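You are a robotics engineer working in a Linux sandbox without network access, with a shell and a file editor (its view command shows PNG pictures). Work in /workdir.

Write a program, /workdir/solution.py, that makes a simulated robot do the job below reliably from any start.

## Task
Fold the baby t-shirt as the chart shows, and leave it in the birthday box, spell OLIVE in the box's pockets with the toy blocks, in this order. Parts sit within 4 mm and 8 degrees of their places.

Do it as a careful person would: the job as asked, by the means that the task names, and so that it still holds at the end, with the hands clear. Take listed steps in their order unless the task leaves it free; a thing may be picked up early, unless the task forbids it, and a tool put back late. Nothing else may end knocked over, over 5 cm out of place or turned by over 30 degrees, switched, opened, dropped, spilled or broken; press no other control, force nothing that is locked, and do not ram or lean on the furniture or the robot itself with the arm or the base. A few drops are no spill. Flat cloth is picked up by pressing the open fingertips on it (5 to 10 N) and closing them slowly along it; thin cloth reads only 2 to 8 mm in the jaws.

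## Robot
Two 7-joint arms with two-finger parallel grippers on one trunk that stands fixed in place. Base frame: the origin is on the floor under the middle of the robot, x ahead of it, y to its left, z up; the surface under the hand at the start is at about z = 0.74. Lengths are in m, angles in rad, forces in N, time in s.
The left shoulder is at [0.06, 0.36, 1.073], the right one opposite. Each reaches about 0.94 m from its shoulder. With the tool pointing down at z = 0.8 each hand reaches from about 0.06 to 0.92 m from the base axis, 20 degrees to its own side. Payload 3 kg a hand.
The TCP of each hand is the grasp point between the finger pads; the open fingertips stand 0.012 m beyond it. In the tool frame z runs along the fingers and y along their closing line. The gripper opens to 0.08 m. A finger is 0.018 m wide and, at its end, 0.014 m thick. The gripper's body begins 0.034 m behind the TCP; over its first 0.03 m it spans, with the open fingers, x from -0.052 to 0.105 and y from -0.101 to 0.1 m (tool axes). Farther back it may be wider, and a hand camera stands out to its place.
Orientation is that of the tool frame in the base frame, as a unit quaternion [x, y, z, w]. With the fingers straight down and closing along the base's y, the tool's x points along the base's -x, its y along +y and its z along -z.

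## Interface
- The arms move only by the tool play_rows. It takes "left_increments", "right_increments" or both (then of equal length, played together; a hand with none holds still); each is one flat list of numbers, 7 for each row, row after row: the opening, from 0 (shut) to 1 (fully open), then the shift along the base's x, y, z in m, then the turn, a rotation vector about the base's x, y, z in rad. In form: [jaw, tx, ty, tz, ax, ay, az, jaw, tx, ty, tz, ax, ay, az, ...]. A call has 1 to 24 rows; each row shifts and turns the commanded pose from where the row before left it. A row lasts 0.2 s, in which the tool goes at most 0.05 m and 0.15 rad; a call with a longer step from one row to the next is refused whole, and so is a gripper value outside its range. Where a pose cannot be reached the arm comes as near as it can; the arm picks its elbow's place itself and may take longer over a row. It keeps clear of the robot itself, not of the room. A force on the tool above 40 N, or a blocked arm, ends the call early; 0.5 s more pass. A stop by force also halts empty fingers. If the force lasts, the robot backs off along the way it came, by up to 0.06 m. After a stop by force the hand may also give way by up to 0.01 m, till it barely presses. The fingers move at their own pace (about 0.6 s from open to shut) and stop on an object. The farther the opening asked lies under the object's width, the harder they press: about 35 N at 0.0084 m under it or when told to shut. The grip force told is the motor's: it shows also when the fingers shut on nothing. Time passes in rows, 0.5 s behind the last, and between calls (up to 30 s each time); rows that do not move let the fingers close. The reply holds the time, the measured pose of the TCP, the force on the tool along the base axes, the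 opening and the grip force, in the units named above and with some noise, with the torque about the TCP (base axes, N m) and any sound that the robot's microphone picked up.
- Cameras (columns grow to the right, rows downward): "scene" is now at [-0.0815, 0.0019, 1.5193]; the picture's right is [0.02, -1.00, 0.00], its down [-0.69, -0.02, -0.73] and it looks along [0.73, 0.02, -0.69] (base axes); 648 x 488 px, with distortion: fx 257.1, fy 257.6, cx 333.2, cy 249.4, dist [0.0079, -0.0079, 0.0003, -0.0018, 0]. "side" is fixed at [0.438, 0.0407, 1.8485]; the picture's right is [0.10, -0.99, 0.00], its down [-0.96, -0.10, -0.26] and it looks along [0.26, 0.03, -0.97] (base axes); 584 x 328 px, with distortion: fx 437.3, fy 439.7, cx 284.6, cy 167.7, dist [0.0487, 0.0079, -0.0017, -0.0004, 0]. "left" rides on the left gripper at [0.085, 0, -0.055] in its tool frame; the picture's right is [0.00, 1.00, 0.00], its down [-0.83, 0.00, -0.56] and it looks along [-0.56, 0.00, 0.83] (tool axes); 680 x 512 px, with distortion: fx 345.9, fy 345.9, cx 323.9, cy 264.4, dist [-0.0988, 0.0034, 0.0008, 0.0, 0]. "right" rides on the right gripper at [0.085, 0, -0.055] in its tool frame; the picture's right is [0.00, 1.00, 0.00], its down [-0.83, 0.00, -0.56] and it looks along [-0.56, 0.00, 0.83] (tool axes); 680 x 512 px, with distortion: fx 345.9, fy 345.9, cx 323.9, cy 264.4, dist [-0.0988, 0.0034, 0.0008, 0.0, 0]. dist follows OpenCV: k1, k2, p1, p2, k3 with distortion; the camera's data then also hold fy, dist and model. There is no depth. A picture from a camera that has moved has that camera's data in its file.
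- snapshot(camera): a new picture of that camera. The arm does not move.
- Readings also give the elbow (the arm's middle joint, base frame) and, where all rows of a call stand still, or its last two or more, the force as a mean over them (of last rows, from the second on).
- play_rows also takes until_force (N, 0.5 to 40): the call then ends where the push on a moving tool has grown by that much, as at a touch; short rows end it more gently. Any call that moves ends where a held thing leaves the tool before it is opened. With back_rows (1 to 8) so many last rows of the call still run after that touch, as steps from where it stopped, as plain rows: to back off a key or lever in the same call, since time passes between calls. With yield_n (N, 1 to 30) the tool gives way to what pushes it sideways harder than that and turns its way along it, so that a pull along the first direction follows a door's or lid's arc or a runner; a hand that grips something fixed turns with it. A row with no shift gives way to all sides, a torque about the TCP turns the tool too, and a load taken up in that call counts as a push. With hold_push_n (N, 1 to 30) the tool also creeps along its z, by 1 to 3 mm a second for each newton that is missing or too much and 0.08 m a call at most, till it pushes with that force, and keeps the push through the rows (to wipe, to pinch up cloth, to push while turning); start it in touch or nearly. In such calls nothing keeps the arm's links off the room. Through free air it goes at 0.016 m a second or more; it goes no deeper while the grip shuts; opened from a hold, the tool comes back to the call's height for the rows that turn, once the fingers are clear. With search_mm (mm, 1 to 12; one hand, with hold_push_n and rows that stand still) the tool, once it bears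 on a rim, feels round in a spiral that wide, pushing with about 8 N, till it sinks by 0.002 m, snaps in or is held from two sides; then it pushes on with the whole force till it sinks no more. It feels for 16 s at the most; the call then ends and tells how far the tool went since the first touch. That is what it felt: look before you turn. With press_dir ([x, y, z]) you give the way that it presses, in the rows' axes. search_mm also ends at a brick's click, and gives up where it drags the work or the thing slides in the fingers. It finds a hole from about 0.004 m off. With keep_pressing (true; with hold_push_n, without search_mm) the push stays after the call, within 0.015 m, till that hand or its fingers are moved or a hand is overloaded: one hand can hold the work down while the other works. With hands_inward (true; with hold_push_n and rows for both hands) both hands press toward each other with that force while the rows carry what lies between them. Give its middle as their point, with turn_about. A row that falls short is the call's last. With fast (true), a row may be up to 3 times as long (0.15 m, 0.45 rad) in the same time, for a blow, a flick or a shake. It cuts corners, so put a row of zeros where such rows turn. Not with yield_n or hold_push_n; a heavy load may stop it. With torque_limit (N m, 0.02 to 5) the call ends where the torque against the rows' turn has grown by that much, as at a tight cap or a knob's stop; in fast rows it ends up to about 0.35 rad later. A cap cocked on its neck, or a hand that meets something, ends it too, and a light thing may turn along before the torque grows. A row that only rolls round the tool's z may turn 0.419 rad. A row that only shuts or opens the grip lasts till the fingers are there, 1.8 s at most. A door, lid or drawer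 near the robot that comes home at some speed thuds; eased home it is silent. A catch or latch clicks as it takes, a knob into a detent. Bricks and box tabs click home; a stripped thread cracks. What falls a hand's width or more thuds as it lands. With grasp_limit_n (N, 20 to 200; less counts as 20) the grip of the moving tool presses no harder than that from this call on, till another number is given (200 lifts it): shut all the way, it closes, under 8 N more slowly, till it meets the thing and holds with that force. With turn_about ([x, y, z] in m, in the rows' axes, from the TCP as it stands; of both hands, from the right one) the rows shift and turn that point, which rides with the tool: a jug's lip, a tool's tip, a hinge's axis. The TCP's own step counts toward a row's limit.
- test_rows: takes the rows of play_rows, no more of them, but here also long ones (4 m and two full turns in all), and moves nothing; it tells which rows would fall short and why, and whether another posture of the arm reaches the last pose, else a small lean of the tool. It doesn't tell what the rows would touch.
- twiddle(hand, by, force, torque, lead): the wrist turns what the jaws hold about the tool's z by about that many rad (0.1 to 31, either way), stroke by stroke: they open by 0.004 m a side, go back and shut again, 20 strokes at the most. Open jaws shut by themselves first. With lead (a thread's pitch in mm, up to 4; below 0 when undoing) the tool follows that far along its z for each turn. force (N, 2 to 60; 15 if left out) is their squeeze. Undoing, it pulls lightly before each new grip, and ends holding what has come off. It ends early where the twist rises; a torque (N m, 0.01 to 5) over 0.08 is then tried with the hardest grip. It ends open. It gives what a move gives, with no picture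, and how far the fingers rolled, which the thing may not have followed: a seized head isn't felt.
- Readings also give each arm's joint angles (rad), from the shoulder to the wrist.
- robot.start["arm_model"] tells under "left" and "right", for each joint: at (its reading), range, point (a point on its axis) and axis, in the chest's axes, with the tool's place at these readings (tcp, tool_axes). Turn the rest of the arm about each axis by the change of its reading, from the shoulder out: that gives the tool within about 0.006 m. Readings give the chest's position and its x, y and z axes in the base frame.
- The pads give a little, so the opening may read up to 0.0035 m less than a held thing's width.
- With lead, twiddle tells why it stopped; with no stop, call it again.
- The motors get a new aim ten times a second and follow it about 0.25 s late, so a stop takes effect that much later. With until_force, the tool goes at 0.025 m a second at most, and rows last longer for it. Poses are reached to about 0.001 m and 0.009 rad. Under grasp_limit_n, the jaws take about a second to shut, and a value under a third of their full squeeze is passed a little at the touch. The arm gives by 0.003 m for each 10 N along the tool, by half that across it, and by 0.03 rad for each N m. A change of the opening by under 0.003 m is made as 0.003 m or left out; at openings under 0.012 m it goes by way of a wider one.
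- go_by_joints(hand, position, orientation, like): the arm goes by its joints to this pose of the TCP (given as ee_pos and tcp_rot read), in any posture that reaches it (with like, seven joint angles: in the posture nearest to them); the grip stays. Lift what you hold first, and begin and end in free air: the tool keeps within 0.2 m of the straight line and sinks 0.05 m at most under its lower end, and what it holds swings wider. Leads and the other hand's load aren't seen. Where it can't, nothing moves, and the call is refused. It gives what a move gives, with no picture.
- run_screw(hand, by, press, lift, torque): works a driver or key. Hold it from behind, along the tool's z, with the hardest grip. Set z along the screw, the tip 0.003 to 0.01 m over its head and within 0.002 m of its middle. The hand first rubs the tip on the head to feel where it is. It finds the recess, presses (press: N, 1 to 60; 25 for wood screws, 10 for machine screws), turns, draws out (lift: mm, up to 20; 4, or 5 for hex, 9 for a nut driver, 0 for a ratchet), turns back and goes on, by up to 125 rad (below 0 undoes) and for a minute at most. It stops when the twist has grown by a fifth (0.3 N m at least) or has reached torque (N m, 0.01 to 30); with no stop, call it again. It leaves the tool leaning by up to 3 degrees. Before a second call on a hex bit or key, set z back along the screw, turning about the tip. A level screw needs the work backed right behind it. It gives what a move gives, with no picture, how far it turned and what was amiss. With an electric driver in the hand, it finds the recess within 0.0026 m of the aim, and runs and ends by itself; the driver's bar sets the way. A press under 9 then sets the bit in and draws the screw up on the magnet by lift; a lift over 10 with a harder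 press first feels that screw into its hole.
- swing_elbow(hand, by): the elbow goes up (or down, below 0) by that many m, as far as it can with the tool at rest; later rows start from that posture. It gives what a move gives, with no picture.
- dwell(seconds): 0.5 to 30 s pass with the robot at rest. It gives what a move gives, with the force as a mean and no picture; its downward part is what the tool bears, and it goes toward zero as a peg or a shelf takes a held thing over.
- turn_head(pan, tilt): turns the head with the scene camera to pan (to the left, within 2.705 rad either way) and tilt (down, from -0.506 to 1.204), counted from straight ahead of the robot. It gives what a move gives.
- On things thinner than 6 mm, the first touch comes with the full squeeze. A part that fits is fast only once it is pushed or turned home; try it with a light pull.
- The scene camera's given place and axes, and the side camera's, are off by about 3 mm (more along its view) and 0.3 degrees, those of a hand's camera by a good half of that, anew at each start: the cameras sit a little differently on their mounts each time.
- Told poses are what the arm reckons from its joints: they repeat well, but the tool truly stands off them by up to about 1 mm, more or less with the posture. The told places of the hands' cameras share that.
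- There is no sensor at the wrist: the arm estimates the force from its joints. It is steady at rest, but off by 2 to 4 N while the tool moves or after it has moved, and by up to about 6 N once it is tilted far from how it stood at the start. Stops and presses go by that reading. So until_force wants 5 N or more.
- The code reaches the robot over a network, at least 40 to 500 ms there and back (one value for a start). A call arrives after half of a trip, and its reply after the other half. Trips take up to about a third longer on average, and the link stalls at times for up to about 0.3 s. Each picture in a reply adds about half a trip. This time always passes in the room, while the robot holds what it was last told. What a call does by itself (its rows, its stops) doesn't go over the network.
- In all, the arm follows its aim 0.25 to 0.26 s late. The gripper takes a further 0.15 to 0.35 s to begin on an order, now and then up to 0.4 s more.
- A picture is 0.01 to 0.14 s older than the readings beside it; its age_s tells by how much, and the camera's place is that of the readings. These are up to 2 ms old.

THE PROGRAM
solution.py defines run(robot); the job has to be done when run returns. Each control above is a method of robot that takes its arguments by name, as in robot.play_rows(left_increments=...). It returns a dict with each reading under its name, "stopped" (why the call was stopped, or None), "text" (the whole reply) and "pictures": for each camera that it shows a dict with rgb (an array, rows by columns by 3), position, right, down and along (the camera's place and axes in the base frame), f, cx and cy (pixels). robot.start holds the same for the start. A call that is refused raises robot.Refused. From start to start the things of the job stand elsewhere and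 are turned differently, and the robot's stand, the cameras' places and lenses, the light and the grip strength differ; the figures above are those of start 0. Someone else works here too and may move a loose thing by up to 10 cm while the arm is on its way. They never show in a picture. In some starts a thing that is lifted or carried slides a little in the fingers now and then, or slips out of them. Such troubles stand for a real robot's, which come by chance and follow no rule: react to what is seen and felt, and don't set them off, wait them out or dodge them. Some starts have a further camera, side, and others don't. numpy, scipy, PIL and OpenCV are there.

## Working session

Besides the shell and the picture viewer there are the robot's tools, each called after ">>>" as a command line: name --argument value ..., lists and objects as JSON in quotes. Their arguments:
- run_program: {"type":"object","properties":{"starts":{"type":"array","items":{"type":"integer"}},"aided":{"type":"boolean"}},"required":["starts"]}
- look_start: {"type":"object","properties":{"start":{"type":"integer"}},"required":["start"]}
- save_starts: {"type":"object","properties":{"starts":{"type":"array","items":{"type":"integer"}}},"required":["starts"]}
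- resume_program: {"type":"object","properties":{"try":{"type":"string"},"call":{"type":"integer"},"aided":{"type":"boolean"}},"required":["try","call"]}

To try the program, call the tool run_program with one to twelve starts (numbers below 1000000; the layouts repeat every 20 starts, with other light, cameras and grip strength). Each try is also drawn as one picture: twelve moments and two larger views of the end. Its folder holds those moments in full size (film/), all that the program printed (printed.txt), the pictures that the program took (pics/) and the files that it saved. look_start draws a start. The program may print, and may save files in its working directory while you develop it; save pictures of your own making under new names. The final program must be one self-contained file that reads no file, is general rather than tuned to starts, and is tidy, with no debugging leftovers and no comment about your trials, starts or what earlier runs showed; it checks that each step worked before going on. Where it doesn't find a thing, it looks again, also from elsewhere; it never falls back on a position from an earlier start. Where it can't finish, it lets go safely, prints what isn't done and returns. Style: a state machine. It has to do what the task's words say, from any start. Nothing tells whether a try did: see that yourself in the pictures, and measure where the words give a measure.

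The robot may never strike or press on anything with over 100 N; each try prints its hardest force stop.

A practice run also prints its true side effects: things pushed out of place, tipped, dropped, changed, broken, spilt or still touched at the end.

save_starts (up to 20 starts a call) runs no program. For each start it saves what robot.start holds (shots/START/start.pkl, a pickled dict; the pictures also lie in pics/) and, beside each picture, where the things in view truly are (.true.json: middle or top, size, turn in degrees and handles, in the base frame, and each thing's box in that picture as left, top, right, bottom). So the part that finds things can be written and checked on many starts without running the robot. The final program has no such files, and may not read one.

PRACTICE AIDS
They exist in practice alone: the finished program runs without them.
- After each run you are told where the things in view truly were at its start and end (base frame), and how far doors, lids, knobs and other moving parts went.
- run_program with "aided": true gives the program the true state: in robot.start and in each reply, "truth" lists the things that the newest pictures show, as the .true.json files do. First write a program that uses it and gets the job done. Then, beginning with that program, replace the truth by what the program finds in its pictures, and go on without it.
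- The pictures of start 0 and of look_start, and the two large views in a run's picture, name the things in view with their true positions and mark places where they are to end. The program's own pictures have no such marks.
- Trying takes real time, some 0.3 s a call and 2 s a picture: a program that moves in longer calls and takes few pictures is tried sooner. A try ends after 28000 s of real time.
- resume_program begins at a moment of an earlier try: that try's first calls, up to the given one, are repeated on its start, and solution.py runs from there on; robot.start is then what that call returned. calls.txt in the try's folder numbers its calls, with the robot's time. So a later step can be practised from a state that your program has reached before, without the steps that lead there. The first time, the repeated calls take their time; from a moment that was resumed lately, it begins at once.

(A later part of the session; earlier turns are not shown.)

View /workdir/v/scenes.png

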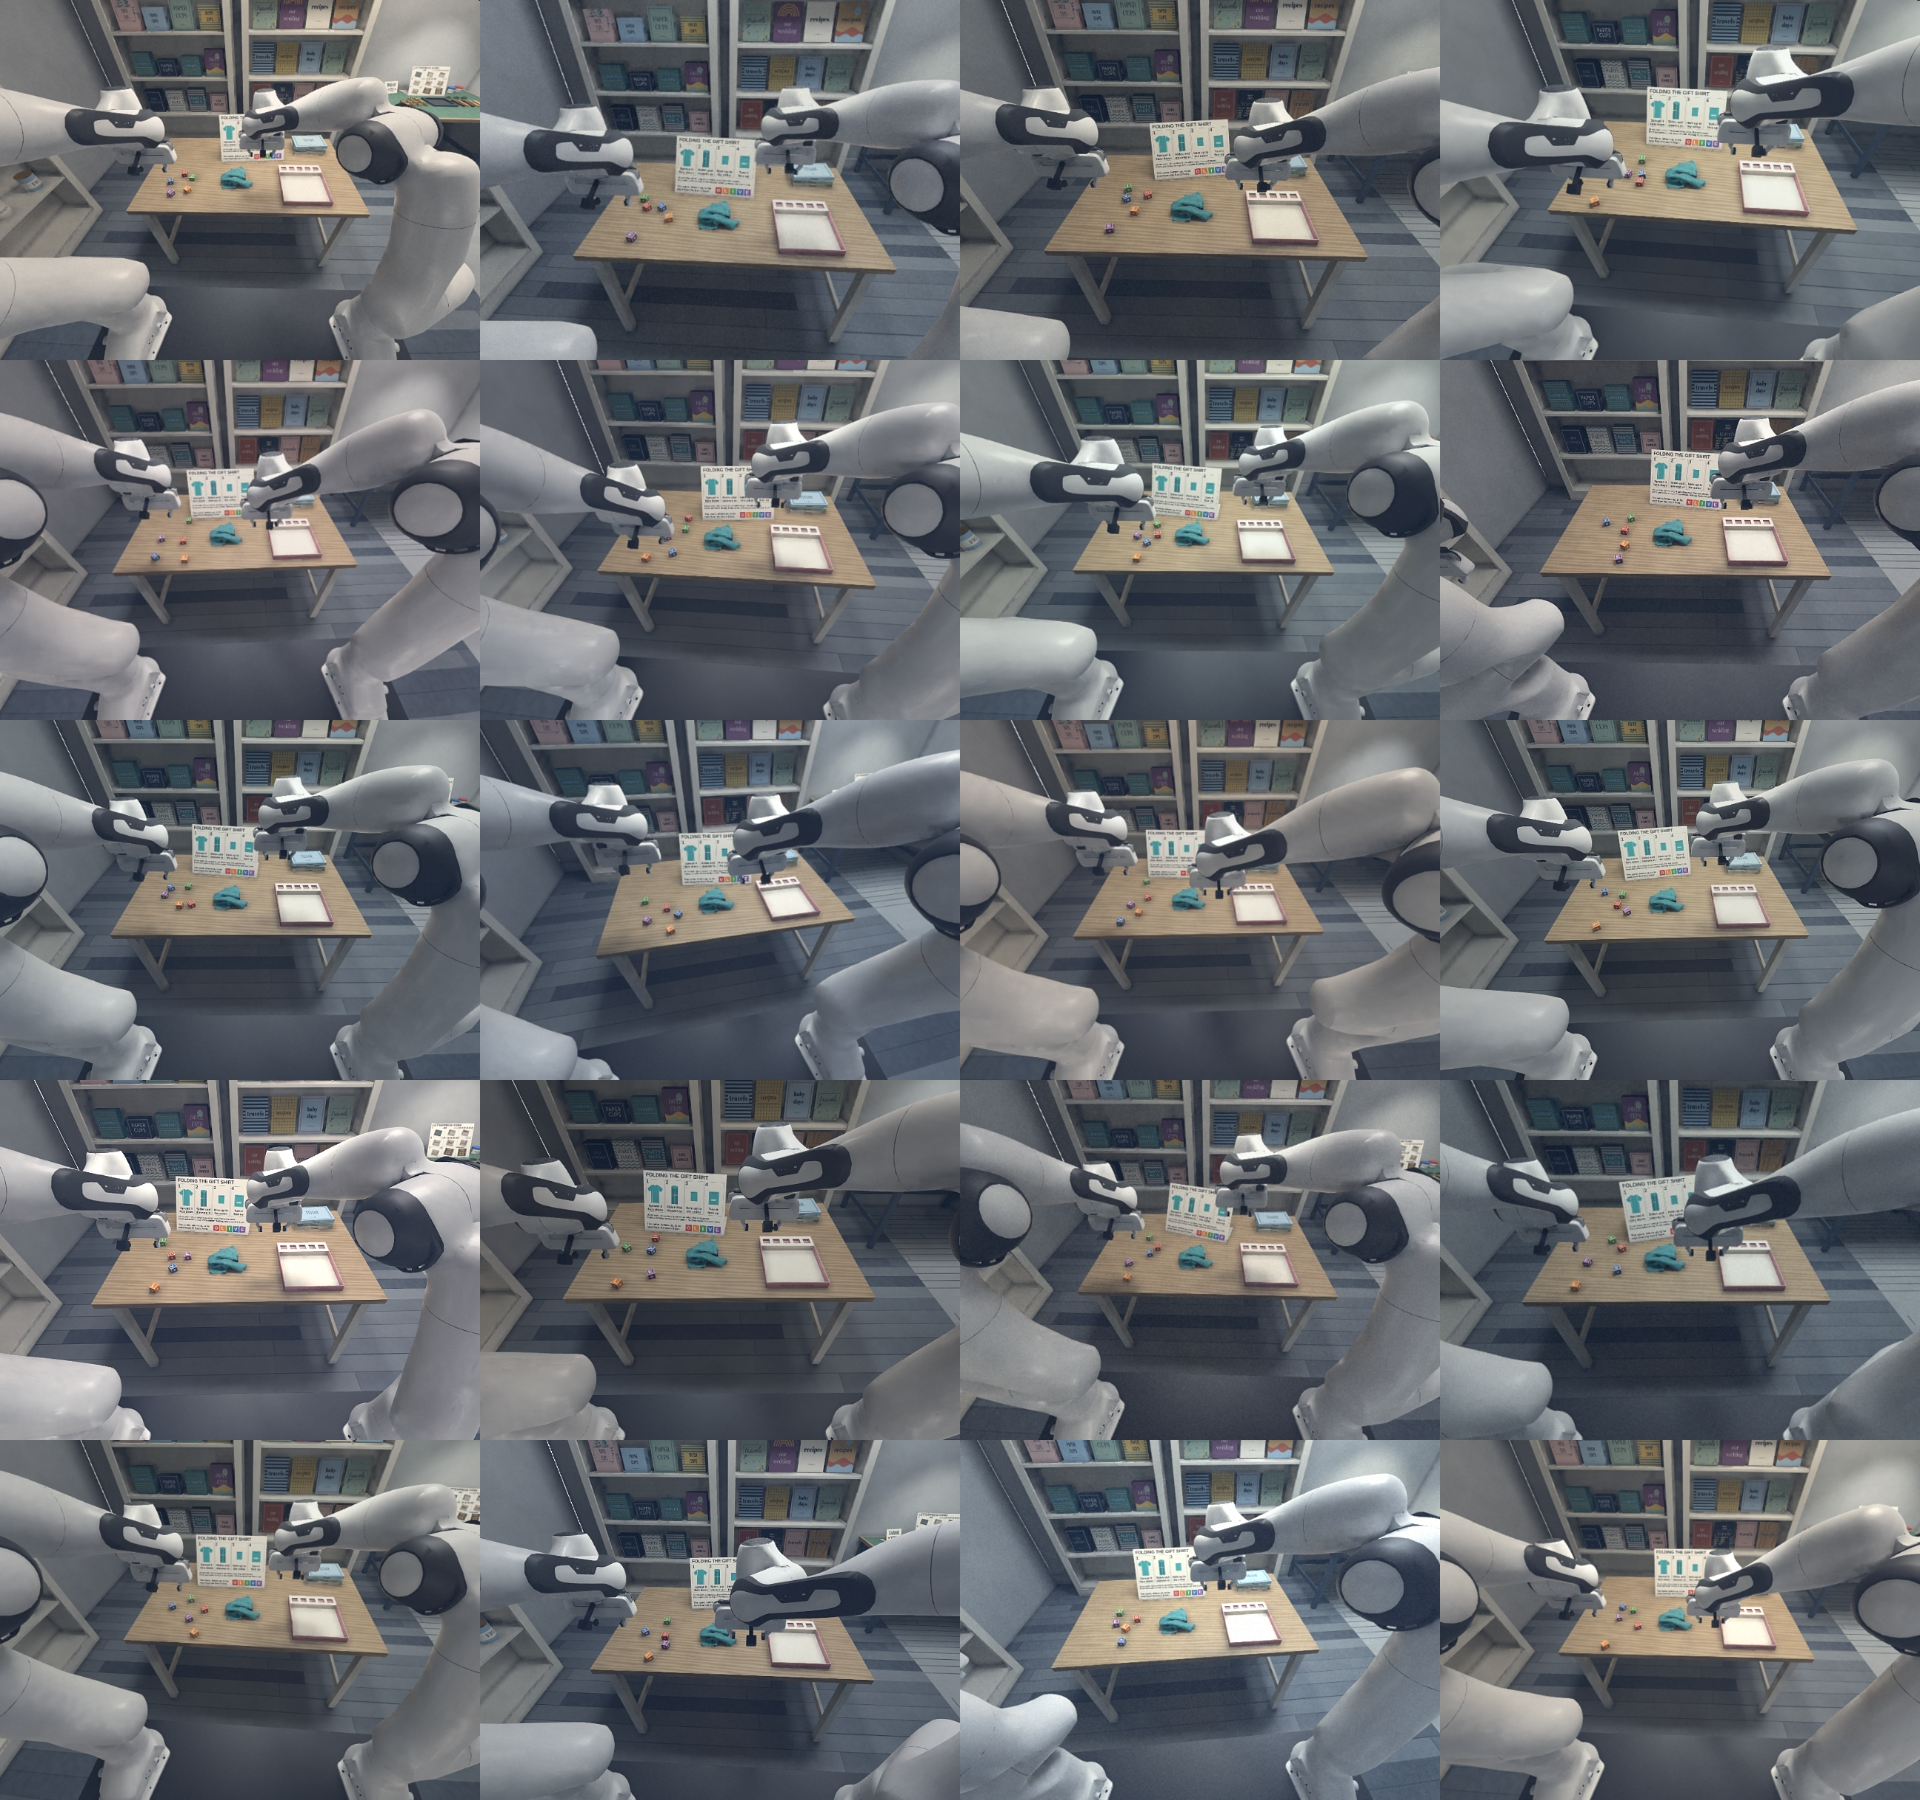

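View /workdir/v/sides.png

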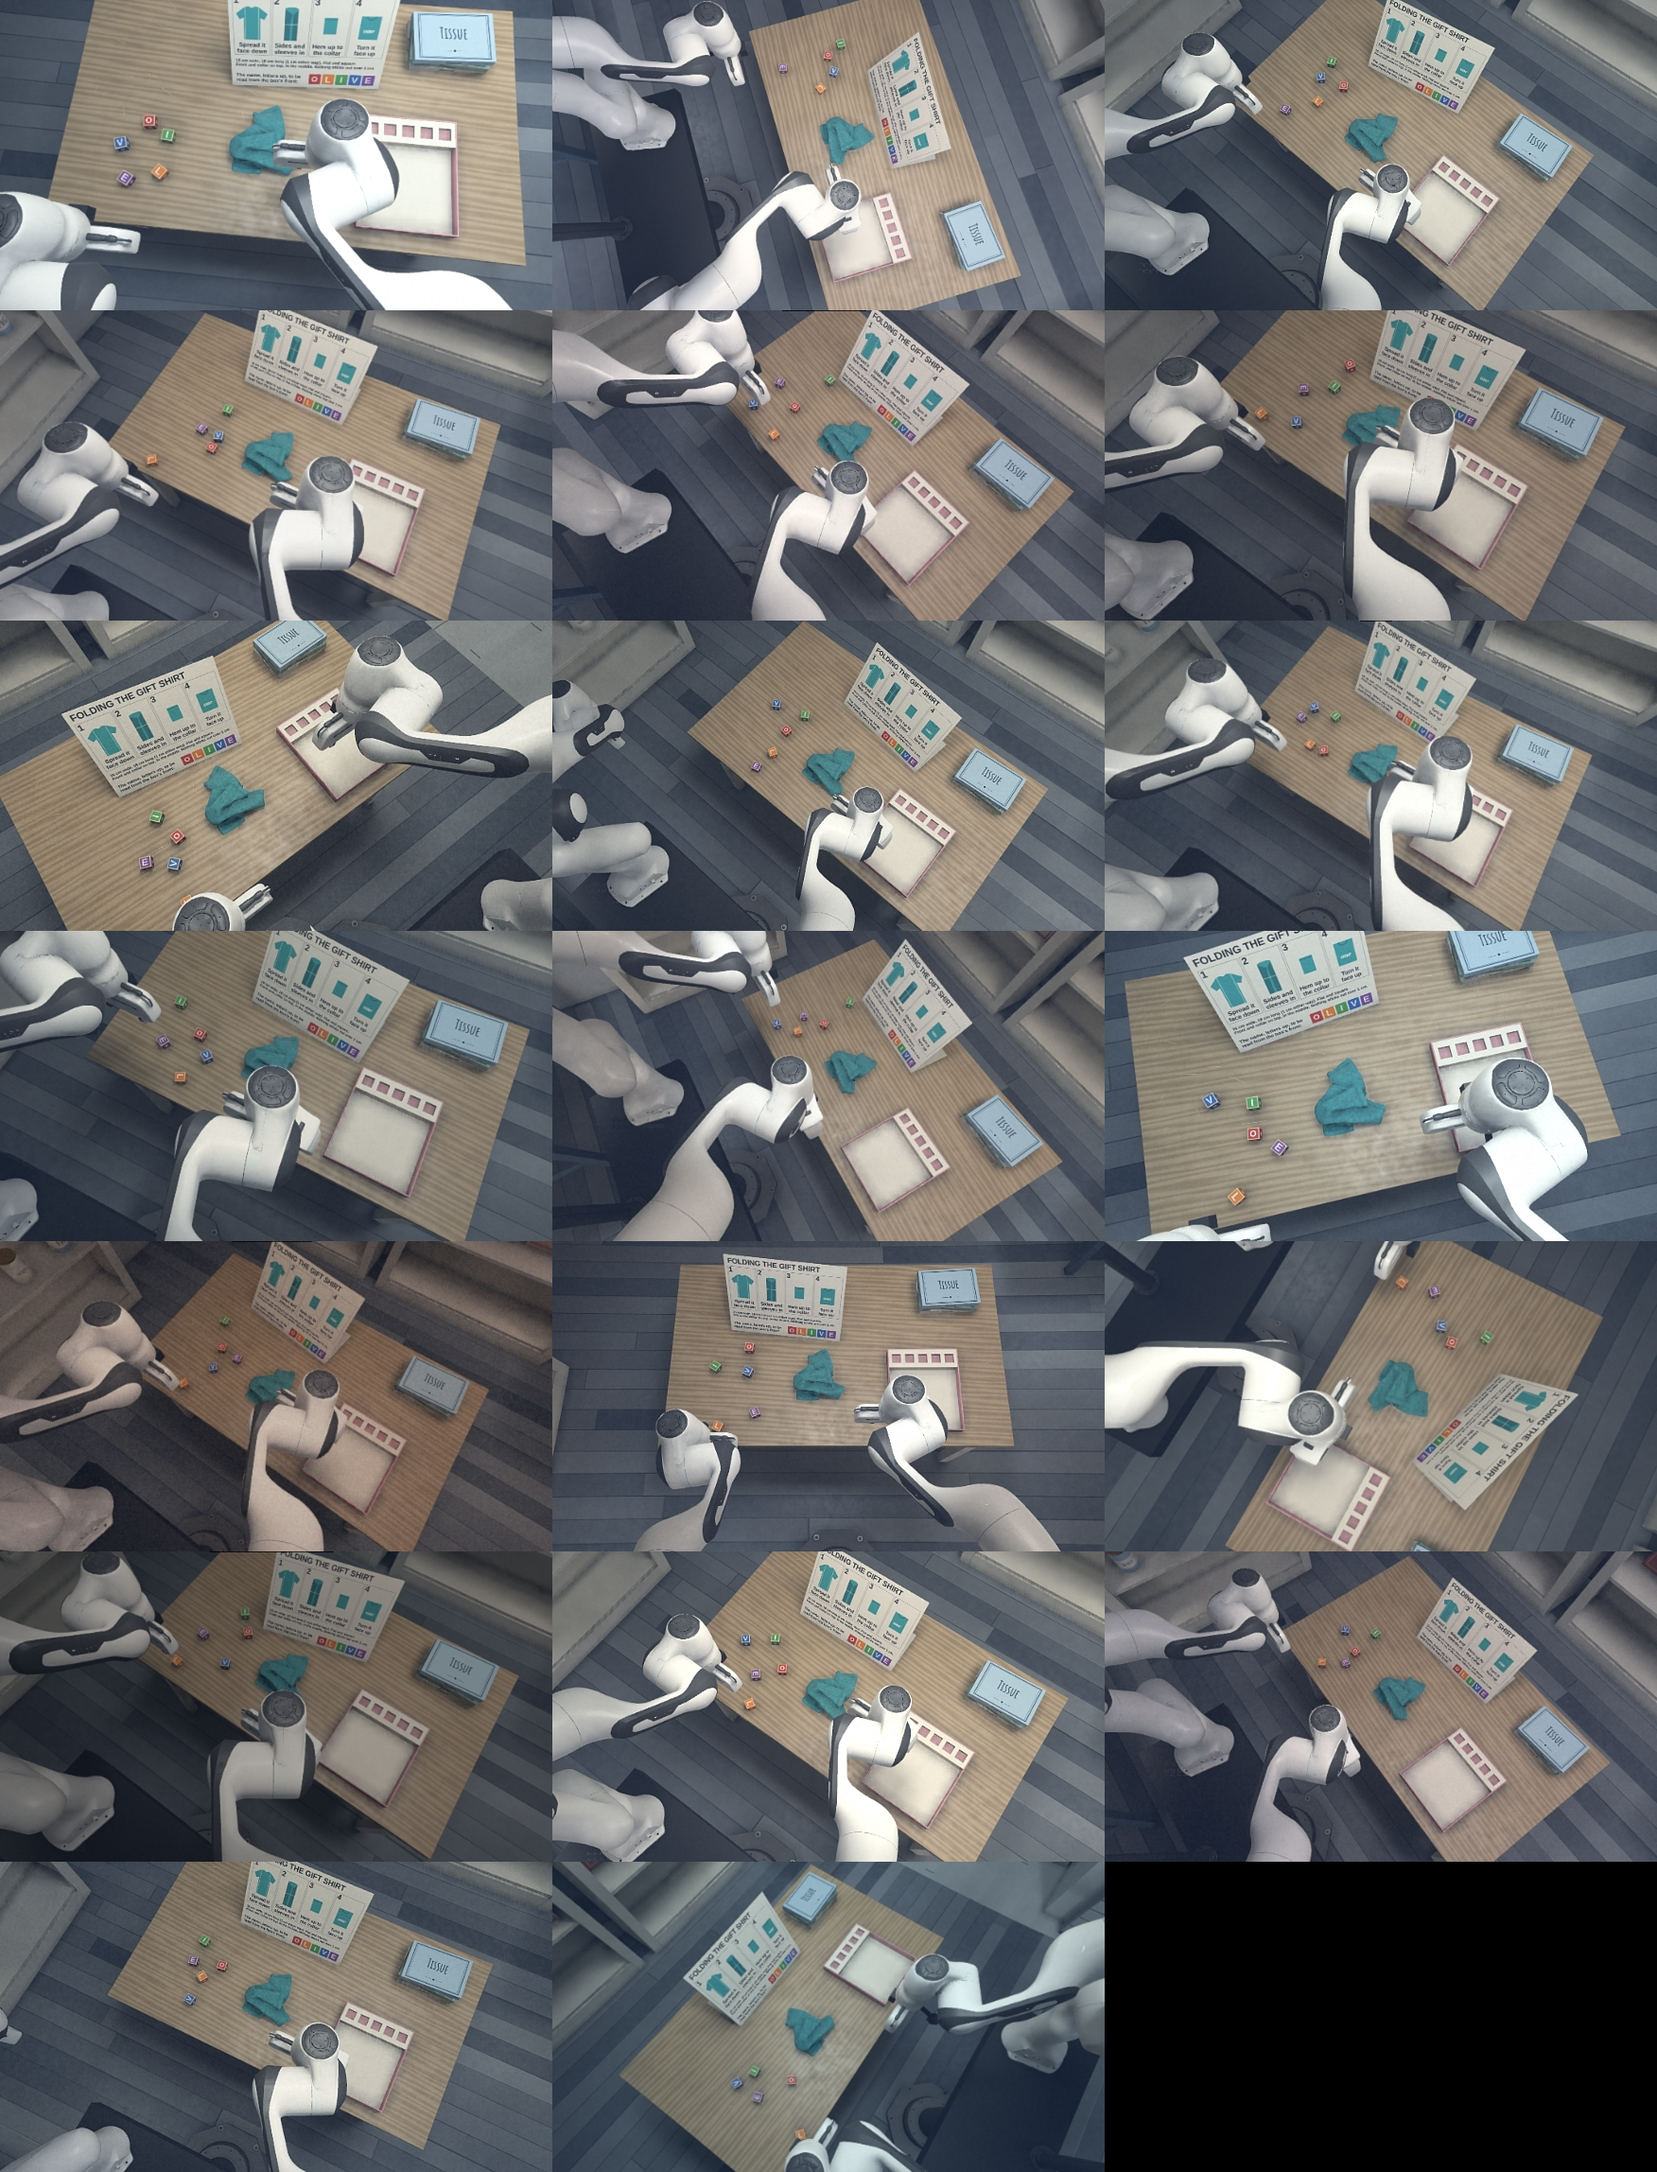

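```bash
cd /workdir; python3 - <<'E'
import pickle,cv2,numpy as np,json,glob
st=pickle.load(open('shots/0/start.pkl','rb'))
a=st['pictures']['side']['rgb'][0:100,235:430,::-1]
st=pickle.load(open('shots/11/start.pkl','rb'))
b=st['pictures']['side']['rgb'][0:140,70:300,::-1]
a=cv2.resize(a,None,fx=5,fy=5,interpolation=cv2.INTER_CUBIC);b=cv2.resize(b,None,fx=5,fy=5,interpolation=cv2.INTER_CUBIC)
c=np.zeros((1200,1150,3),np.uint8);c[:500,:975]=a;c[500:,:]=b
cv2.imwrite('v/a.png',c)
for s in range(20):
    th={}
    for f in glob.glob(f'shots/{s}/pics/*.true.json'):
        for t in json.load(open(f))['things']:
            th[t['name']]=t
    t=th['baby t-shirt'];print(s,t['own_corners'],t['neck'],t['top_z'], [k for k in th if 'block' not in k], th.get('folding chart',{}).get('centre'))
E
```

```text
0 [[0.739, 0.003, 0.742], [0.78, 0.033, 0.762], [0.884, 0.055, 0.743], [0.702, 0.172, 0.741]] [0.86, 0.1, 0.748] 0.802 ['birthday box', 'baby t-shirt', 'folding chart'] [1.048, -0.005, 0.873]
1 [[0.739, 0.002, 0.742], [0.781, 0.033, 0.762], [0.884, 0.055, 0.743], [0.702, 0.171, 0.741]] [0.86, 0.099, 0.748] 0.802 ['birthday box', 'baby t-shirt'] None
2 [[0.739, 0.002, 0.742], [0.781, 0.033, 0.762], [0.884, 0.055, 0.743], [0.702, 0.171, 0.741]] [0.86, 0.099, 0.748] 0.802 ['birthday box', 'baby t-shirt'] None
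3 [[0.739, 0.002, 0.742], [0.781, 0.033, 0.762], [0.884, 0.055, 0.743], [0.702, 0.171, 0.741]] [0.86, 0.099, 0.748] 0.802 ['birthday box', 'baby t-shirt'] None
4 [[0.739, 0.002, 0.742], [0.781, 0.033, 0.762], [0.884, 0.055, 0.743], [0.702, 0.171, 0.741]] [0.86, 0.099, 0.748] 0.802 ['birthday box', 'baby t-shirt'] None
5 [[0.739, 0.003, 0.742], [0.78, 0.033, 0.762], [0.884, 0.055, 0.743], [0.702, 0.172, 0.741]] [0.86, 0.1, 0.748] 0.802 ['birthday box', 'baby t-shirt'] None
6 [[0.739, 0.003, 0.742], [0.78, 0.033, 0.762], [0.884, 0.055, 0.743], [0.702, 0.172, 0.741]] [0.86, 0.1, 0.748] 0.802 ['birthday box', 'baby t-shirt'] None
7 [[0.739, 0.002, 0.742], [0.781, 0.033, 0.762], [0.884, 0.055, 0.743], [0.702, 0.171, 0.741]] [0.86, 0.099, 0.748] 0.802 ['birthday box', 'baby t-shirt'] None
8 [[0.739, 0.002, 0.742], [0.781, 0.033, 0.762], [0.884, 0.055, 0.743], [0.702, 0.171, 0.741]] [0.86, 0.099, 0.748] 0.802 ['birthday box', 'baby t-shirt'] None
9 [[0.739, -0.198, 0.742], [0.78, -0.167, 0.762], [0.884, -0.145, 0.743], [0.702, -0.029, 0.741]] [0.86, -0.101, 0.748] 0.802 ['birthday box', 'baby t-shirt'] None
10 [[0.739, 0.003, 0.742], [0.78, 0.033, 0.762], [0.884, 0.055, 0.743], [0.702, 0.172, 0.741]] [0.86, 0.1, 0.748] 0.802 ['birthday box', 'baby t-shirt'] None
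11 [[0.739, 0.002, 0.742], [0.781, 0.033, 0.762], [0.884, 0.055, 0.743], [0.702, 0.171, 0.741]] [0.86, 0.099, 0.748] 0.802 ['birthday box', 'baby t-shirt'] None
12 [[0.739, 0.002, 0.742], [0.781, 0.033, 0.762], [0.884, 0.055, 0.743], [0.702, 0.171, 0.741]] [0.86, 0.099, 0.748] 0.802 ['birthday box', 'baby t-shirt'] None
13 [[0.739, 0.003, 0.742], [0.78, 0.033, 0.762], [0.884, 0.055, 0.743], [0.702, 0.172, 0.741]] [0.86, 0.1, 0.748] 0.802 ['birthday box', 'baby t-shirt'] None
14 [[0.739, 0.002, 0.742], [0.781, 0.033, 0.762], [0.884, 0.055, 0.743], [0.702, 0.171, 0.741]] [0.86, 0.099, 0.748] 0.802 ['birthday box', 'baby t-shirt'] None
15 [[0.739, 0.002, 0.742], [0.781, 0.033, 0.762], [0.884, 0.055, 0.743], [0.702, 0.171, 0.741]] [0.86, 0.099, 0.748] 0.802 ['birthday box', 'baby t-shirt'] None
16 [[0.739, 0.003, 0.742], [0.78, 0.033, 0.762], [0.884, 0.055, 0.743], [0.702, 0.172, 0.741]] [0.86, 0.1, 0.748] 0.802 ['birthday box', 'baby t-shirt'] None
17 [[0.739, 0.003, 0.742], [0.78, 0.033, 0.762], [0.884, 0.055, 0.743], [0.702, 0.172, 0.741]] [0.86, 0.1, 0.748] 0.802 ['birthday box', 'baby t-shirt'] None
18 [[0.739, 0.002, 0.742], [0.781, 0.033, 0.762], [0.884, 0.055, 0.743], [0.702, 0.171, 0.741]] [0.86, 0.099, 0.748] 0.802 ['birthday box', 'baby t-shirt'] None
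19 [[0.739, 0.002, 0.742], [0.781, 0.033, 0.762], [0.884, 0.055, 0.743], [0.702, 0.171, 0.741]] [0.86, 0.099, 0.748] 0.802 ['birthday box', 'baby t-shirt'] None
```

View /workdir/v/a.png

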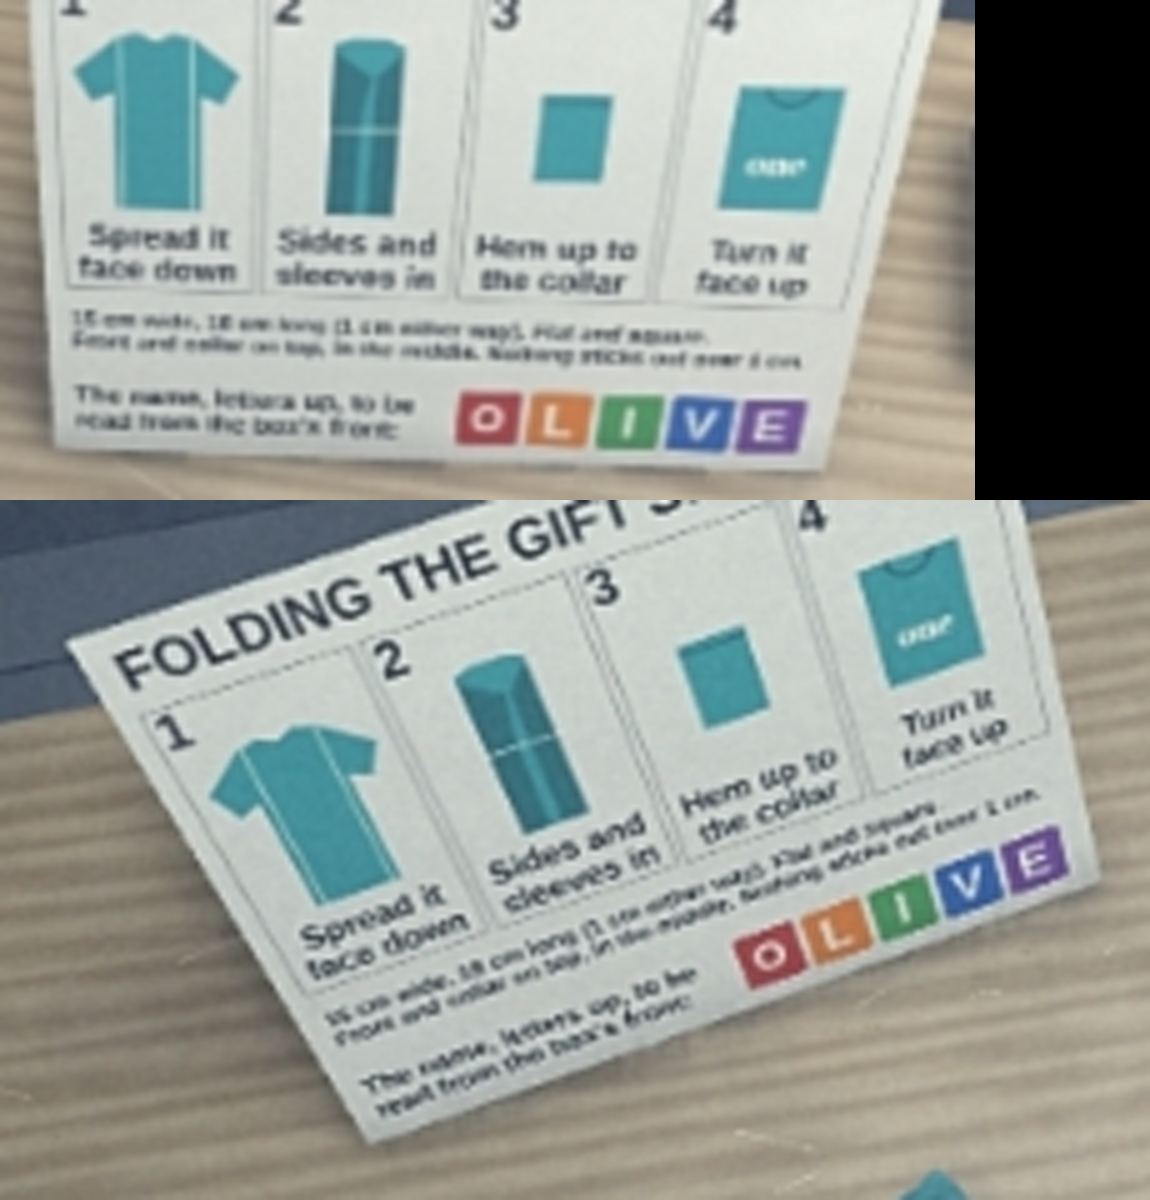

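```bash
cd /workdir; pip list 2>/dev/null | head -40; which gcc g++ cc clang; cat > lib0.py <<'E'
import time, pickle
import numpy as np, cv2
from scipy.spatial.transform import Rotation as Rot

DOWN = Rot.from_quat([0, 1, 0, 0])
def tool(yaw=0.0, pitch=0.0, roll=0.0):
    """yaw about base z, pitch about yawed y, roll about yawed x (degrees)"""
    return Rot.from_euler('ZYX', [yaw, pitch, roll], degrees=True) * DOWN

class R:
    def __init__(s, robot):
        s.r = robot; s.last = robot.start; s.n = 0
        s.jaw = {h: min(1.0, s.last[h+'_width']/0.08) if s.last[h+'_width']>0.012 else 0.0 for h in ('left','right')}
        s.t0=time.time()
    def pos(s,h): return np.array(s.last[h+'_ee_pos'])
    def rot(s,h): return Rot.from_quat(s.last[h+'_tcp_rot'])
    def info(s,tag=''):
        l=s.last
        print(f"[{tag}] t={l['time_s']:.1f} stop={l['stopped']} pics={list(l.get('pictures',{}))}")
        for h in ('left','right'):
            print('    ',h,l[h+'_ee_pos'],'w',l[h+'_width'],'F',l[h+'_force'],'g',l[h+'_grip_force'],'q',l[h+'_joint angles'])
    def shirt(s):
        for t in s.last.get('truth',[]) or []:
            if isinstance(t,dict) and 'shirt' in t.get('name',''): return t
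    def rows(s,h,wps,step,astep):
        p=s.pos(h); q=s.rot(h); out=[]
        return out
    def path(s, L=None, Rr=None, step=0.04, astep=0.12, **kw):
        """L, Rr: lists of (pos, rot, jaw) waypoints, same length"""
        W={'left':L,'right':Rr}; W={h:w for h,w in W.items() if w}
        cur={h:(s.pos(h),s.rot(h)) for h in W}; rows={h:[] for h in W}
        for i in range(len(next(iter(W.values())))):
            n=1; d={}
            for h in W:
                p,q,j=(list(W[h][i])+[None,None])[:3]
                p=cur[h][0] if p is None else np.array(p,float); q=cur[h][1] if q is None else q
                if j is not None: s.jaw[h]=j
                d[h]=(p-cur[h][0],(q*cur[h][1].inv()).as_rotvec()); cur[h]=(p,q)
                n=max(n,int(np.ceil(np.linalg.norm(d[h][0])/step)),int(np.ceil(np.linalg.norm(d[h][1])/astep)))
            for h in W:
                rows[h]+=[[s.jaw[h],*(d[h][0]/n),*(d[h][1]/n)]]*n
        return s.play(rows,**kw)
    def play(s,rows,**kw):
        N=len(next(iter(rows.values())))
        for i in range(0,N,24):
            a={h+'_increments':[float(x) for r in rows[h][i:i+24] for x in r] for h in rows}
            s.last=s.r.play_rows(**a,**kw)
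            for h in rows: s.jaw[h]=rows[h][min(N,i+24)-1][0]
            if s.last['stopped']: break
        return s.last
    def go(s,h,p=None,q=None,j=None,**kw):
        return s.path(**{('L' if h=='left' else 'Rr'):[(p,q,j)]},**kw)
    def snap(s,c):
        r=s.r.snapshot(camera=c)
        if 'left_ee_pos' in r: s.last=r
        return r['pictures'][c]
E
cat lib0.py > solution.py; cat >> solution.py <<'E'
def run(robot):
    r=R(robot)
    print(robot.start.keys()); print(robot.start.get('truth'))
    r.go('right',[0.62,-0.3,1.05]); r.info('a'); print(r.last['text']); print(r.last.keys())
    x=robot.snapshot(camera='right'); print(x.keys(), x['text'])
    r.go('left',[0.70,0.1,1.0],tool(0,0)); r.info('b')
    r.snap('left')
    r.go('left',[0.76,0.1,0.98],tool(0,34)); r.info('b')
    r.snap('left')
    r.go('left',[0.82,0.02,0.9],tool(0,-25)); r.info('b')
    r.snap('left')
    r.go('left',[0.6,0.35,1.05],tool(0,0)); r.info('b')
    r.go('right',[0.82,-0.3,0.87]); r.info('a')
    r.snap('right');r.snap('scene');r.snap('side')
E
```

```text
which: no gcc in (/usr/local/sbin:/usr/local/bin:/usr/sbin:/usr/bin:/sbin:/bin)
which: no g++ in (/usr/local/sbin:/usr/local/bin:/usr/sbin:/usr/bin:/sbin:/bin)
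which: no cc in (/usr/local/sbin:/usr/local/bin:/usr/sbin:/usr/bin:/sbin:/bin)
which: no clang in (/usr/local/sbin:/usr/local/bin:/usr/sbin:/usr/bin:/sbin:/bin)
```

>>> run_program --starts '[0]' --aided true

```text
start 0: the program ran to its end; ended at 18 s after 13 calls; force stops 0; side effects: none; picture: runs/002_start0/film.png
truly, at the start (base frame, m): birthday box top [0.69, -0.3, 0.744], turned -90.0 degrees; baby t-shirt middle [0.769, 0.098, 0.761], its own corners (two of the hem, then the upper outer ends) [[0.739, 0.003, 0.742], [0.78, 0.033, 0.762], [0.884, 0.055, 0.743], [0.702, 0.172, 0.741]], the middle of its top edge [0.86, 0.1, 0.748], 27% lying open; red toy block middle [0.803, 0.412, 0.756], turned -82.0 degrees; orange toy block middle [0.664, 0.36, 0.756], turned -122.0 degrees; green toy block middle [0.767, 0.355, 0.756], turned -94.0 degrees; blue toy block middle [0.732, 0.478, 0.756], turned -71.0 degrees; purple toy block middle [0.638, 0.447, 0.756], turned -115.0 degrees; birthday box middle [0.725, -0.3, 0.757], turned -90.0 degrees; folding chart middle [1.048, -0.005, 0.873], turned -86.0 degrees
truly, at the end (base frame, m): birthday box top [0.69, -0.3, 0.744], turned -90.0 degrees; baby t-shirt middle [0.769, 0.098, 0.761], its own corners (two of the hem, then the upper outer ends) [[0.739, 0.003, 0.742], [0.78, 0.033, 0.762], [0.884, 0.055, 0.743], [0.702, 0.172, 0.741]], the middle of its top edge [0.86, 0.1, 0.748], 27% lying open; red toy block middle [0.803, 0.412, 0.756], turned -82.0 degrees; orange toy block middle [0.664, 0.36, 0.756], turned -122.0 degrees; green toy block middle [0.767, 0.355, 0.756], turned -94.0 degrees; blue toy block middle [0.732, 0.478, 0.756], turned -71.0 degrees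; purple toy block middle [0.638, 0.447, 0.756], turned -115.0 degrees; birthday box middle [0.725, -0.3, 0.757], turned -90.0 degrees; tissue pack middle [1.12, -0.41, 0.795], turned -87.0 degrees; tissue pack middle [1.12, -0.41, 0.773], turned -93.0 degrees; tissue pack middle [1.12, -0.41, 0.751], turned -87.0 degrees; folding chart middle [1.048, -0.005, 0.873], turned -86.0 degrees
eft_width: 0.08
left_grip_force: 0.0
left_joint angles: [0.01, -0.449, -0.035, 2.52, -0.017, 1.07, -0.01]
left_elbow: [-0.0019, 0.364, 1.3941]
right_ee_pos: [0.6194, -0.3, 1.0495]
right_tcp_rot: [-0.001, 1.0, 0.002, 0.0]
right_force: [1.5, 1.3, -0.1]
right_wrist_torque: [-0.13, 0.14, 0.03]
right_width: 0.08
right_grip_force: 0.1
right_joint angles: [0.15, 0.065, -0.045, 2.046, 0.007, 1.03, 0.101]
right_elbow: [0.162, -0.348, 1.3829]
right joints allow a turn about the tool's z of: [1.92, -3.665]
chest position: [-0.0, 0.0001, 1.0729]
chest axes: [[1.0, -0.0001, -0.0001], [0.0001, 1.0, -0.0001], [0.0001, 0.0001, 1.0]]
head pan, tilt: [0.023, 0.757]
dict_keys(['stopped', 'text', 'time_s', 'left_ee_pos', 'left_tcp_rot', 'left_force', 'left_wrist_torque', 'left_width', 'left_grip_force', 'left_joint angles', 'left_elbow', 'right_ee_pos', 'right_tcp_rot', 'right_force', 'right_wrist_torque', 'right_width', 'right_grip_force', 'right_joint angles', 'right_elbow', "right joints allow a turn about the tool's z of", 'chest position', 'chest axes', 'head pan, tilt', 'truth', 'pictures'])
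dict_keys(['stopped', 'text', 'taken', 'truth', 'pictures']) taken
[b] t=5.3 stop=None pics=[]
     left [0.7001, 0.1, 1.0006] w 0.08 F [-1.2, -0.2, 0.8] g 0.1 q [0.25, 0.508, 0.168, 1.545, -0.093, 1.1, 0.44]
     right [0.6194, -0.2996, 1.0505] w 0.08 F [-1.3, -0.2, 0.3] g 0.0 q [0.152, 0.065, -0.045, 2.042, 0.003, 1.033, 0.105]
[b] t=7.5 stop=None pics=[]
     left [0.7342, 0.1016, 0.9872] w 0.08 F [-0.8, -0.3, 1.1] g 0.0 q [0.276, 1.103, 0.175, 0.513, -0.021, 1.862, 0.38]
     right [0.6199, -0.3001, 1.0501] w 0.08 F [0.7, -0.6, 0.3] g 0.1 q [0.15, 0.066, -0.045, 2.042, 0.003, 1.033, 0.105]
[b] t=10.5 stop=None pics=[]
     left [0.8192, 0.0191, 0.9002] w 0.08 F [-1.1, 0.5, 0.8] g 0.1 q [0.45, 0.942, -0.012, 1.183, -0.3, 0.648, 0.654]
     right [0.62, -0.3002, 1.0499] w 0.08 F [0.2, 0.3, 0.9] g 0.0 q [0.15, 0.066, -0.045, 2.042, 0.003, 1.033, 0.105]
[b] t=13.8 stop=None pics=[]
     left [0.6008, 0.3504, 1.0499] w 0.08 F [0.8, -1.3, -0.6] g 0.0 q [-0.003, -0.002, 0.019, 2.131, 0.009, 1.005, 0.012]
     right [0.6199, -0.3001, 1.05] w 0.08 F [0.6, 0.5, 0.6] g 0.1 q [0.15, 0.065, -0.045, 2.042, 0.003, 1.033, 0.105]
[a] t=16.9 stop=None pics=[]
     left [0.6008, 0.3503, 1.0498] w 0.08 F [0.0, -0.9, -0.2] g 0.0 q [-0.002, 0.0, 0.019, 2.128, 0.005, 1.011, 0.016]
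     right [0.8206, -0.3003, 0.8711] w 0.08 F [-0.3, -1.4, 1.2] g 0.2 q [0.103, 0.92, -0.037, 1.175, 0.035, 1.047, 0.063]
```

```bash
cd /workdir; ls -R runs/002_start0; cat runs/002_start0/calls.txt; head -c 2500 runs/002_start0/printed.txt
```

```text
runs/002_start0:
calls.txt
film
film.png
pics
printed.txt
solution.py

runs/002_start0/film:
00_0s.png
01_0s.png
02_5s.png
03_5s.png
04_10s.png
05_10s.png
06_17s.png
07_17s.png
08_18s.png
09_18s.png
10_18s.png
11_18s.png

runs/002_start0/pics:
000_left.json
000_left.png
000_right.json
000_right.png
000_scene.json
000_scene.png
000_side.json
000_side.png
002_right.json
002_right.png
005_left.json
005_left.png
007_left.json
007_left.png
010_left.json
010_left.png
014_right.json
014_right.png
015_scene.json
015_scene.png
016_side.json
016_side.png
1 2.1 s play_rows
2 2.4 s snapshot
3 5.3 s play_rows
4 5.6 s snapshot
5 7.5 s play_rows
6 7.9 s snapshot
7 10.5 s play_rows
8 10.7 s snapshot
9 13.8 s play_rows
10 16.9 s play_rows
11 17.1 s snapshot
12 17.5 s snapshot
13 17.9 s snapshot
dict_keys(['stopped', 'text', 'time_s', 'left_ee_pos', 'left_tcp_rot', 'left_force', 'left_wrist_torque', 'left_width', 'left_grip_force', 'left_joint angles', 'left_elbow', 'right_ee_pos', 'right_tcp_rot', 'right_force', 'right_wrist_torque', 'right_width', 'right_grip_force', 'right_joint angles', 'right_elbow', 'chest position', 'chest axes', 'head pan, tilt', 'truth', 'pictures', 'arm_model'])
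[{'name': 'birthday box', 'top': [0.69, -0.3, 0.744], 'size': [0.252, 0.232], 'yaw': -90.0}, {'name': 'baby t-shirt', 'centre': [0.769, 0.098, 0.761], 'corners': [[0.731, -0.011, 0.754], [0.893, 0.062, 0.744], [0.768, 0.18, 0.767], [0.69, 0.168, 0.75]], 'top_z': 0.802, 'own_corners': [[0.739, 0.003, 0.742], [0.78, 0.033, 0.762], [0.884, 0.055, 0.743], [0.702, 0.172, 0.741]], 'lies_open': 0.27, 'neck': [0.86, 0.1, 0.748]}, {'name': 'red toy block', 'centre': [0.803, 0.412, 0.756], 'size': [0.032, 0.032, 0.032], 'yaw': -82.0, 'tilt': 0, 'foot_top_z': [0.74, 0.772]}, {'name': 'orange toy block', 'centre': [0.664, 0.36, 0.756], 'size': [0.032, 0.032, 0.032], 'yaw': -122.0, 'tilt': 0, 'foot_top_z': [0.74, 0.772]}, {'name': 'green toy block', 'centre': [0.767, 0.355, 0.756], 'size': [0.032, 0.032, 0.032], 'yaw': -94.0, 'tilt': 0, 'foot_top_z': [0.74, 0.772]}, {'name': 'blue toy block', 'centre': [0.732, 0.478, 0.756], 'size': [0.032, 0.032, 0.032], 'yaw': -71.0, 'tilt': 0, 'foot_top_z': [0.74, 0.772]}, {'name': 'purple toy block', 'centre': [0.638, 0.447, 0.756], 'size': [0.032, 0.032, 0.032], 'yaw': -115.0, 'tilt': 0, 'foot_top_z': [0.74, 0.772]}, {'name': 'birthday box', 'centre': [0.725, -0.3, 0.757], 'size': [0.26, 0.31, 0.035], 'yaw': -90.0, 'tilt': 0, 'foot_top_z': [0.74, 0.775]}, {'name': 'folding chart', 'centre': [1.048, -0.005, 0.873], 'size': [0.42, 0.183, 0.265], 'yaw': -86.0, 'tilt': 0, 'foot_top_z': [0.74, 1.005]}]
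[a] t=2.1 stop=None pics=[]
     left [0.462, 0.3702, 1.0742] w 0.08 F [-1.0, 0.0, -0.3] g 0.0 q [0.01, -0.449, -0.035, 2.52, -0.017, 1.07, -0.01]
     right [0.6194, -0.3, 1.0495] w 0.08 F [1.5, 1.3, -0.1] g 0.1 q [0.15, 0.065, -0.045, 2.046, 0.007, 1.03, 0.101]
time_s: 2.1
left_ee_pos: [0.462, 0.3702, 1.0742]
left_tcp_rot: [0.0, 1.0, 0.0, 0.0]
left_force: [-1.0, 0.0, -0.3]
left_wrist_torque: [0.01, -0.12, 0.09]
left_width: 0.08
left_grip_force: 0.0
left_joint angles: [0.01, -0.449, -0.035, 2.52, -0.017, 1.07, -0.01]
left_elbow: [-0.0019, 0.364, 1.3941]
right_ee_pos: [0.6194, -0.3, 1.0495]
right_tcp_rot: [-0.001, 1.0, 0.002, 0.0]
right_force: 
```

```bash
cd /workdir; python3 - <<'E'
import cv2,numpy as np
d='runs/002_start0/pics/'
a=[cv2.rotate(cv2.imread(d+n+'.png'),cv2.ROTATE_180) for n in('005_left','007_left','010_left','014_right')]
cv2.imwrite('v/a.png',cv2.resize(np.vstack([np.hstack(a[:2]),np.hstack(a[2:])]),None,fx=1.4,fy=1.4,interpolation=cv2.INTER_CUBIC))
E
```

```text
(no output)
```

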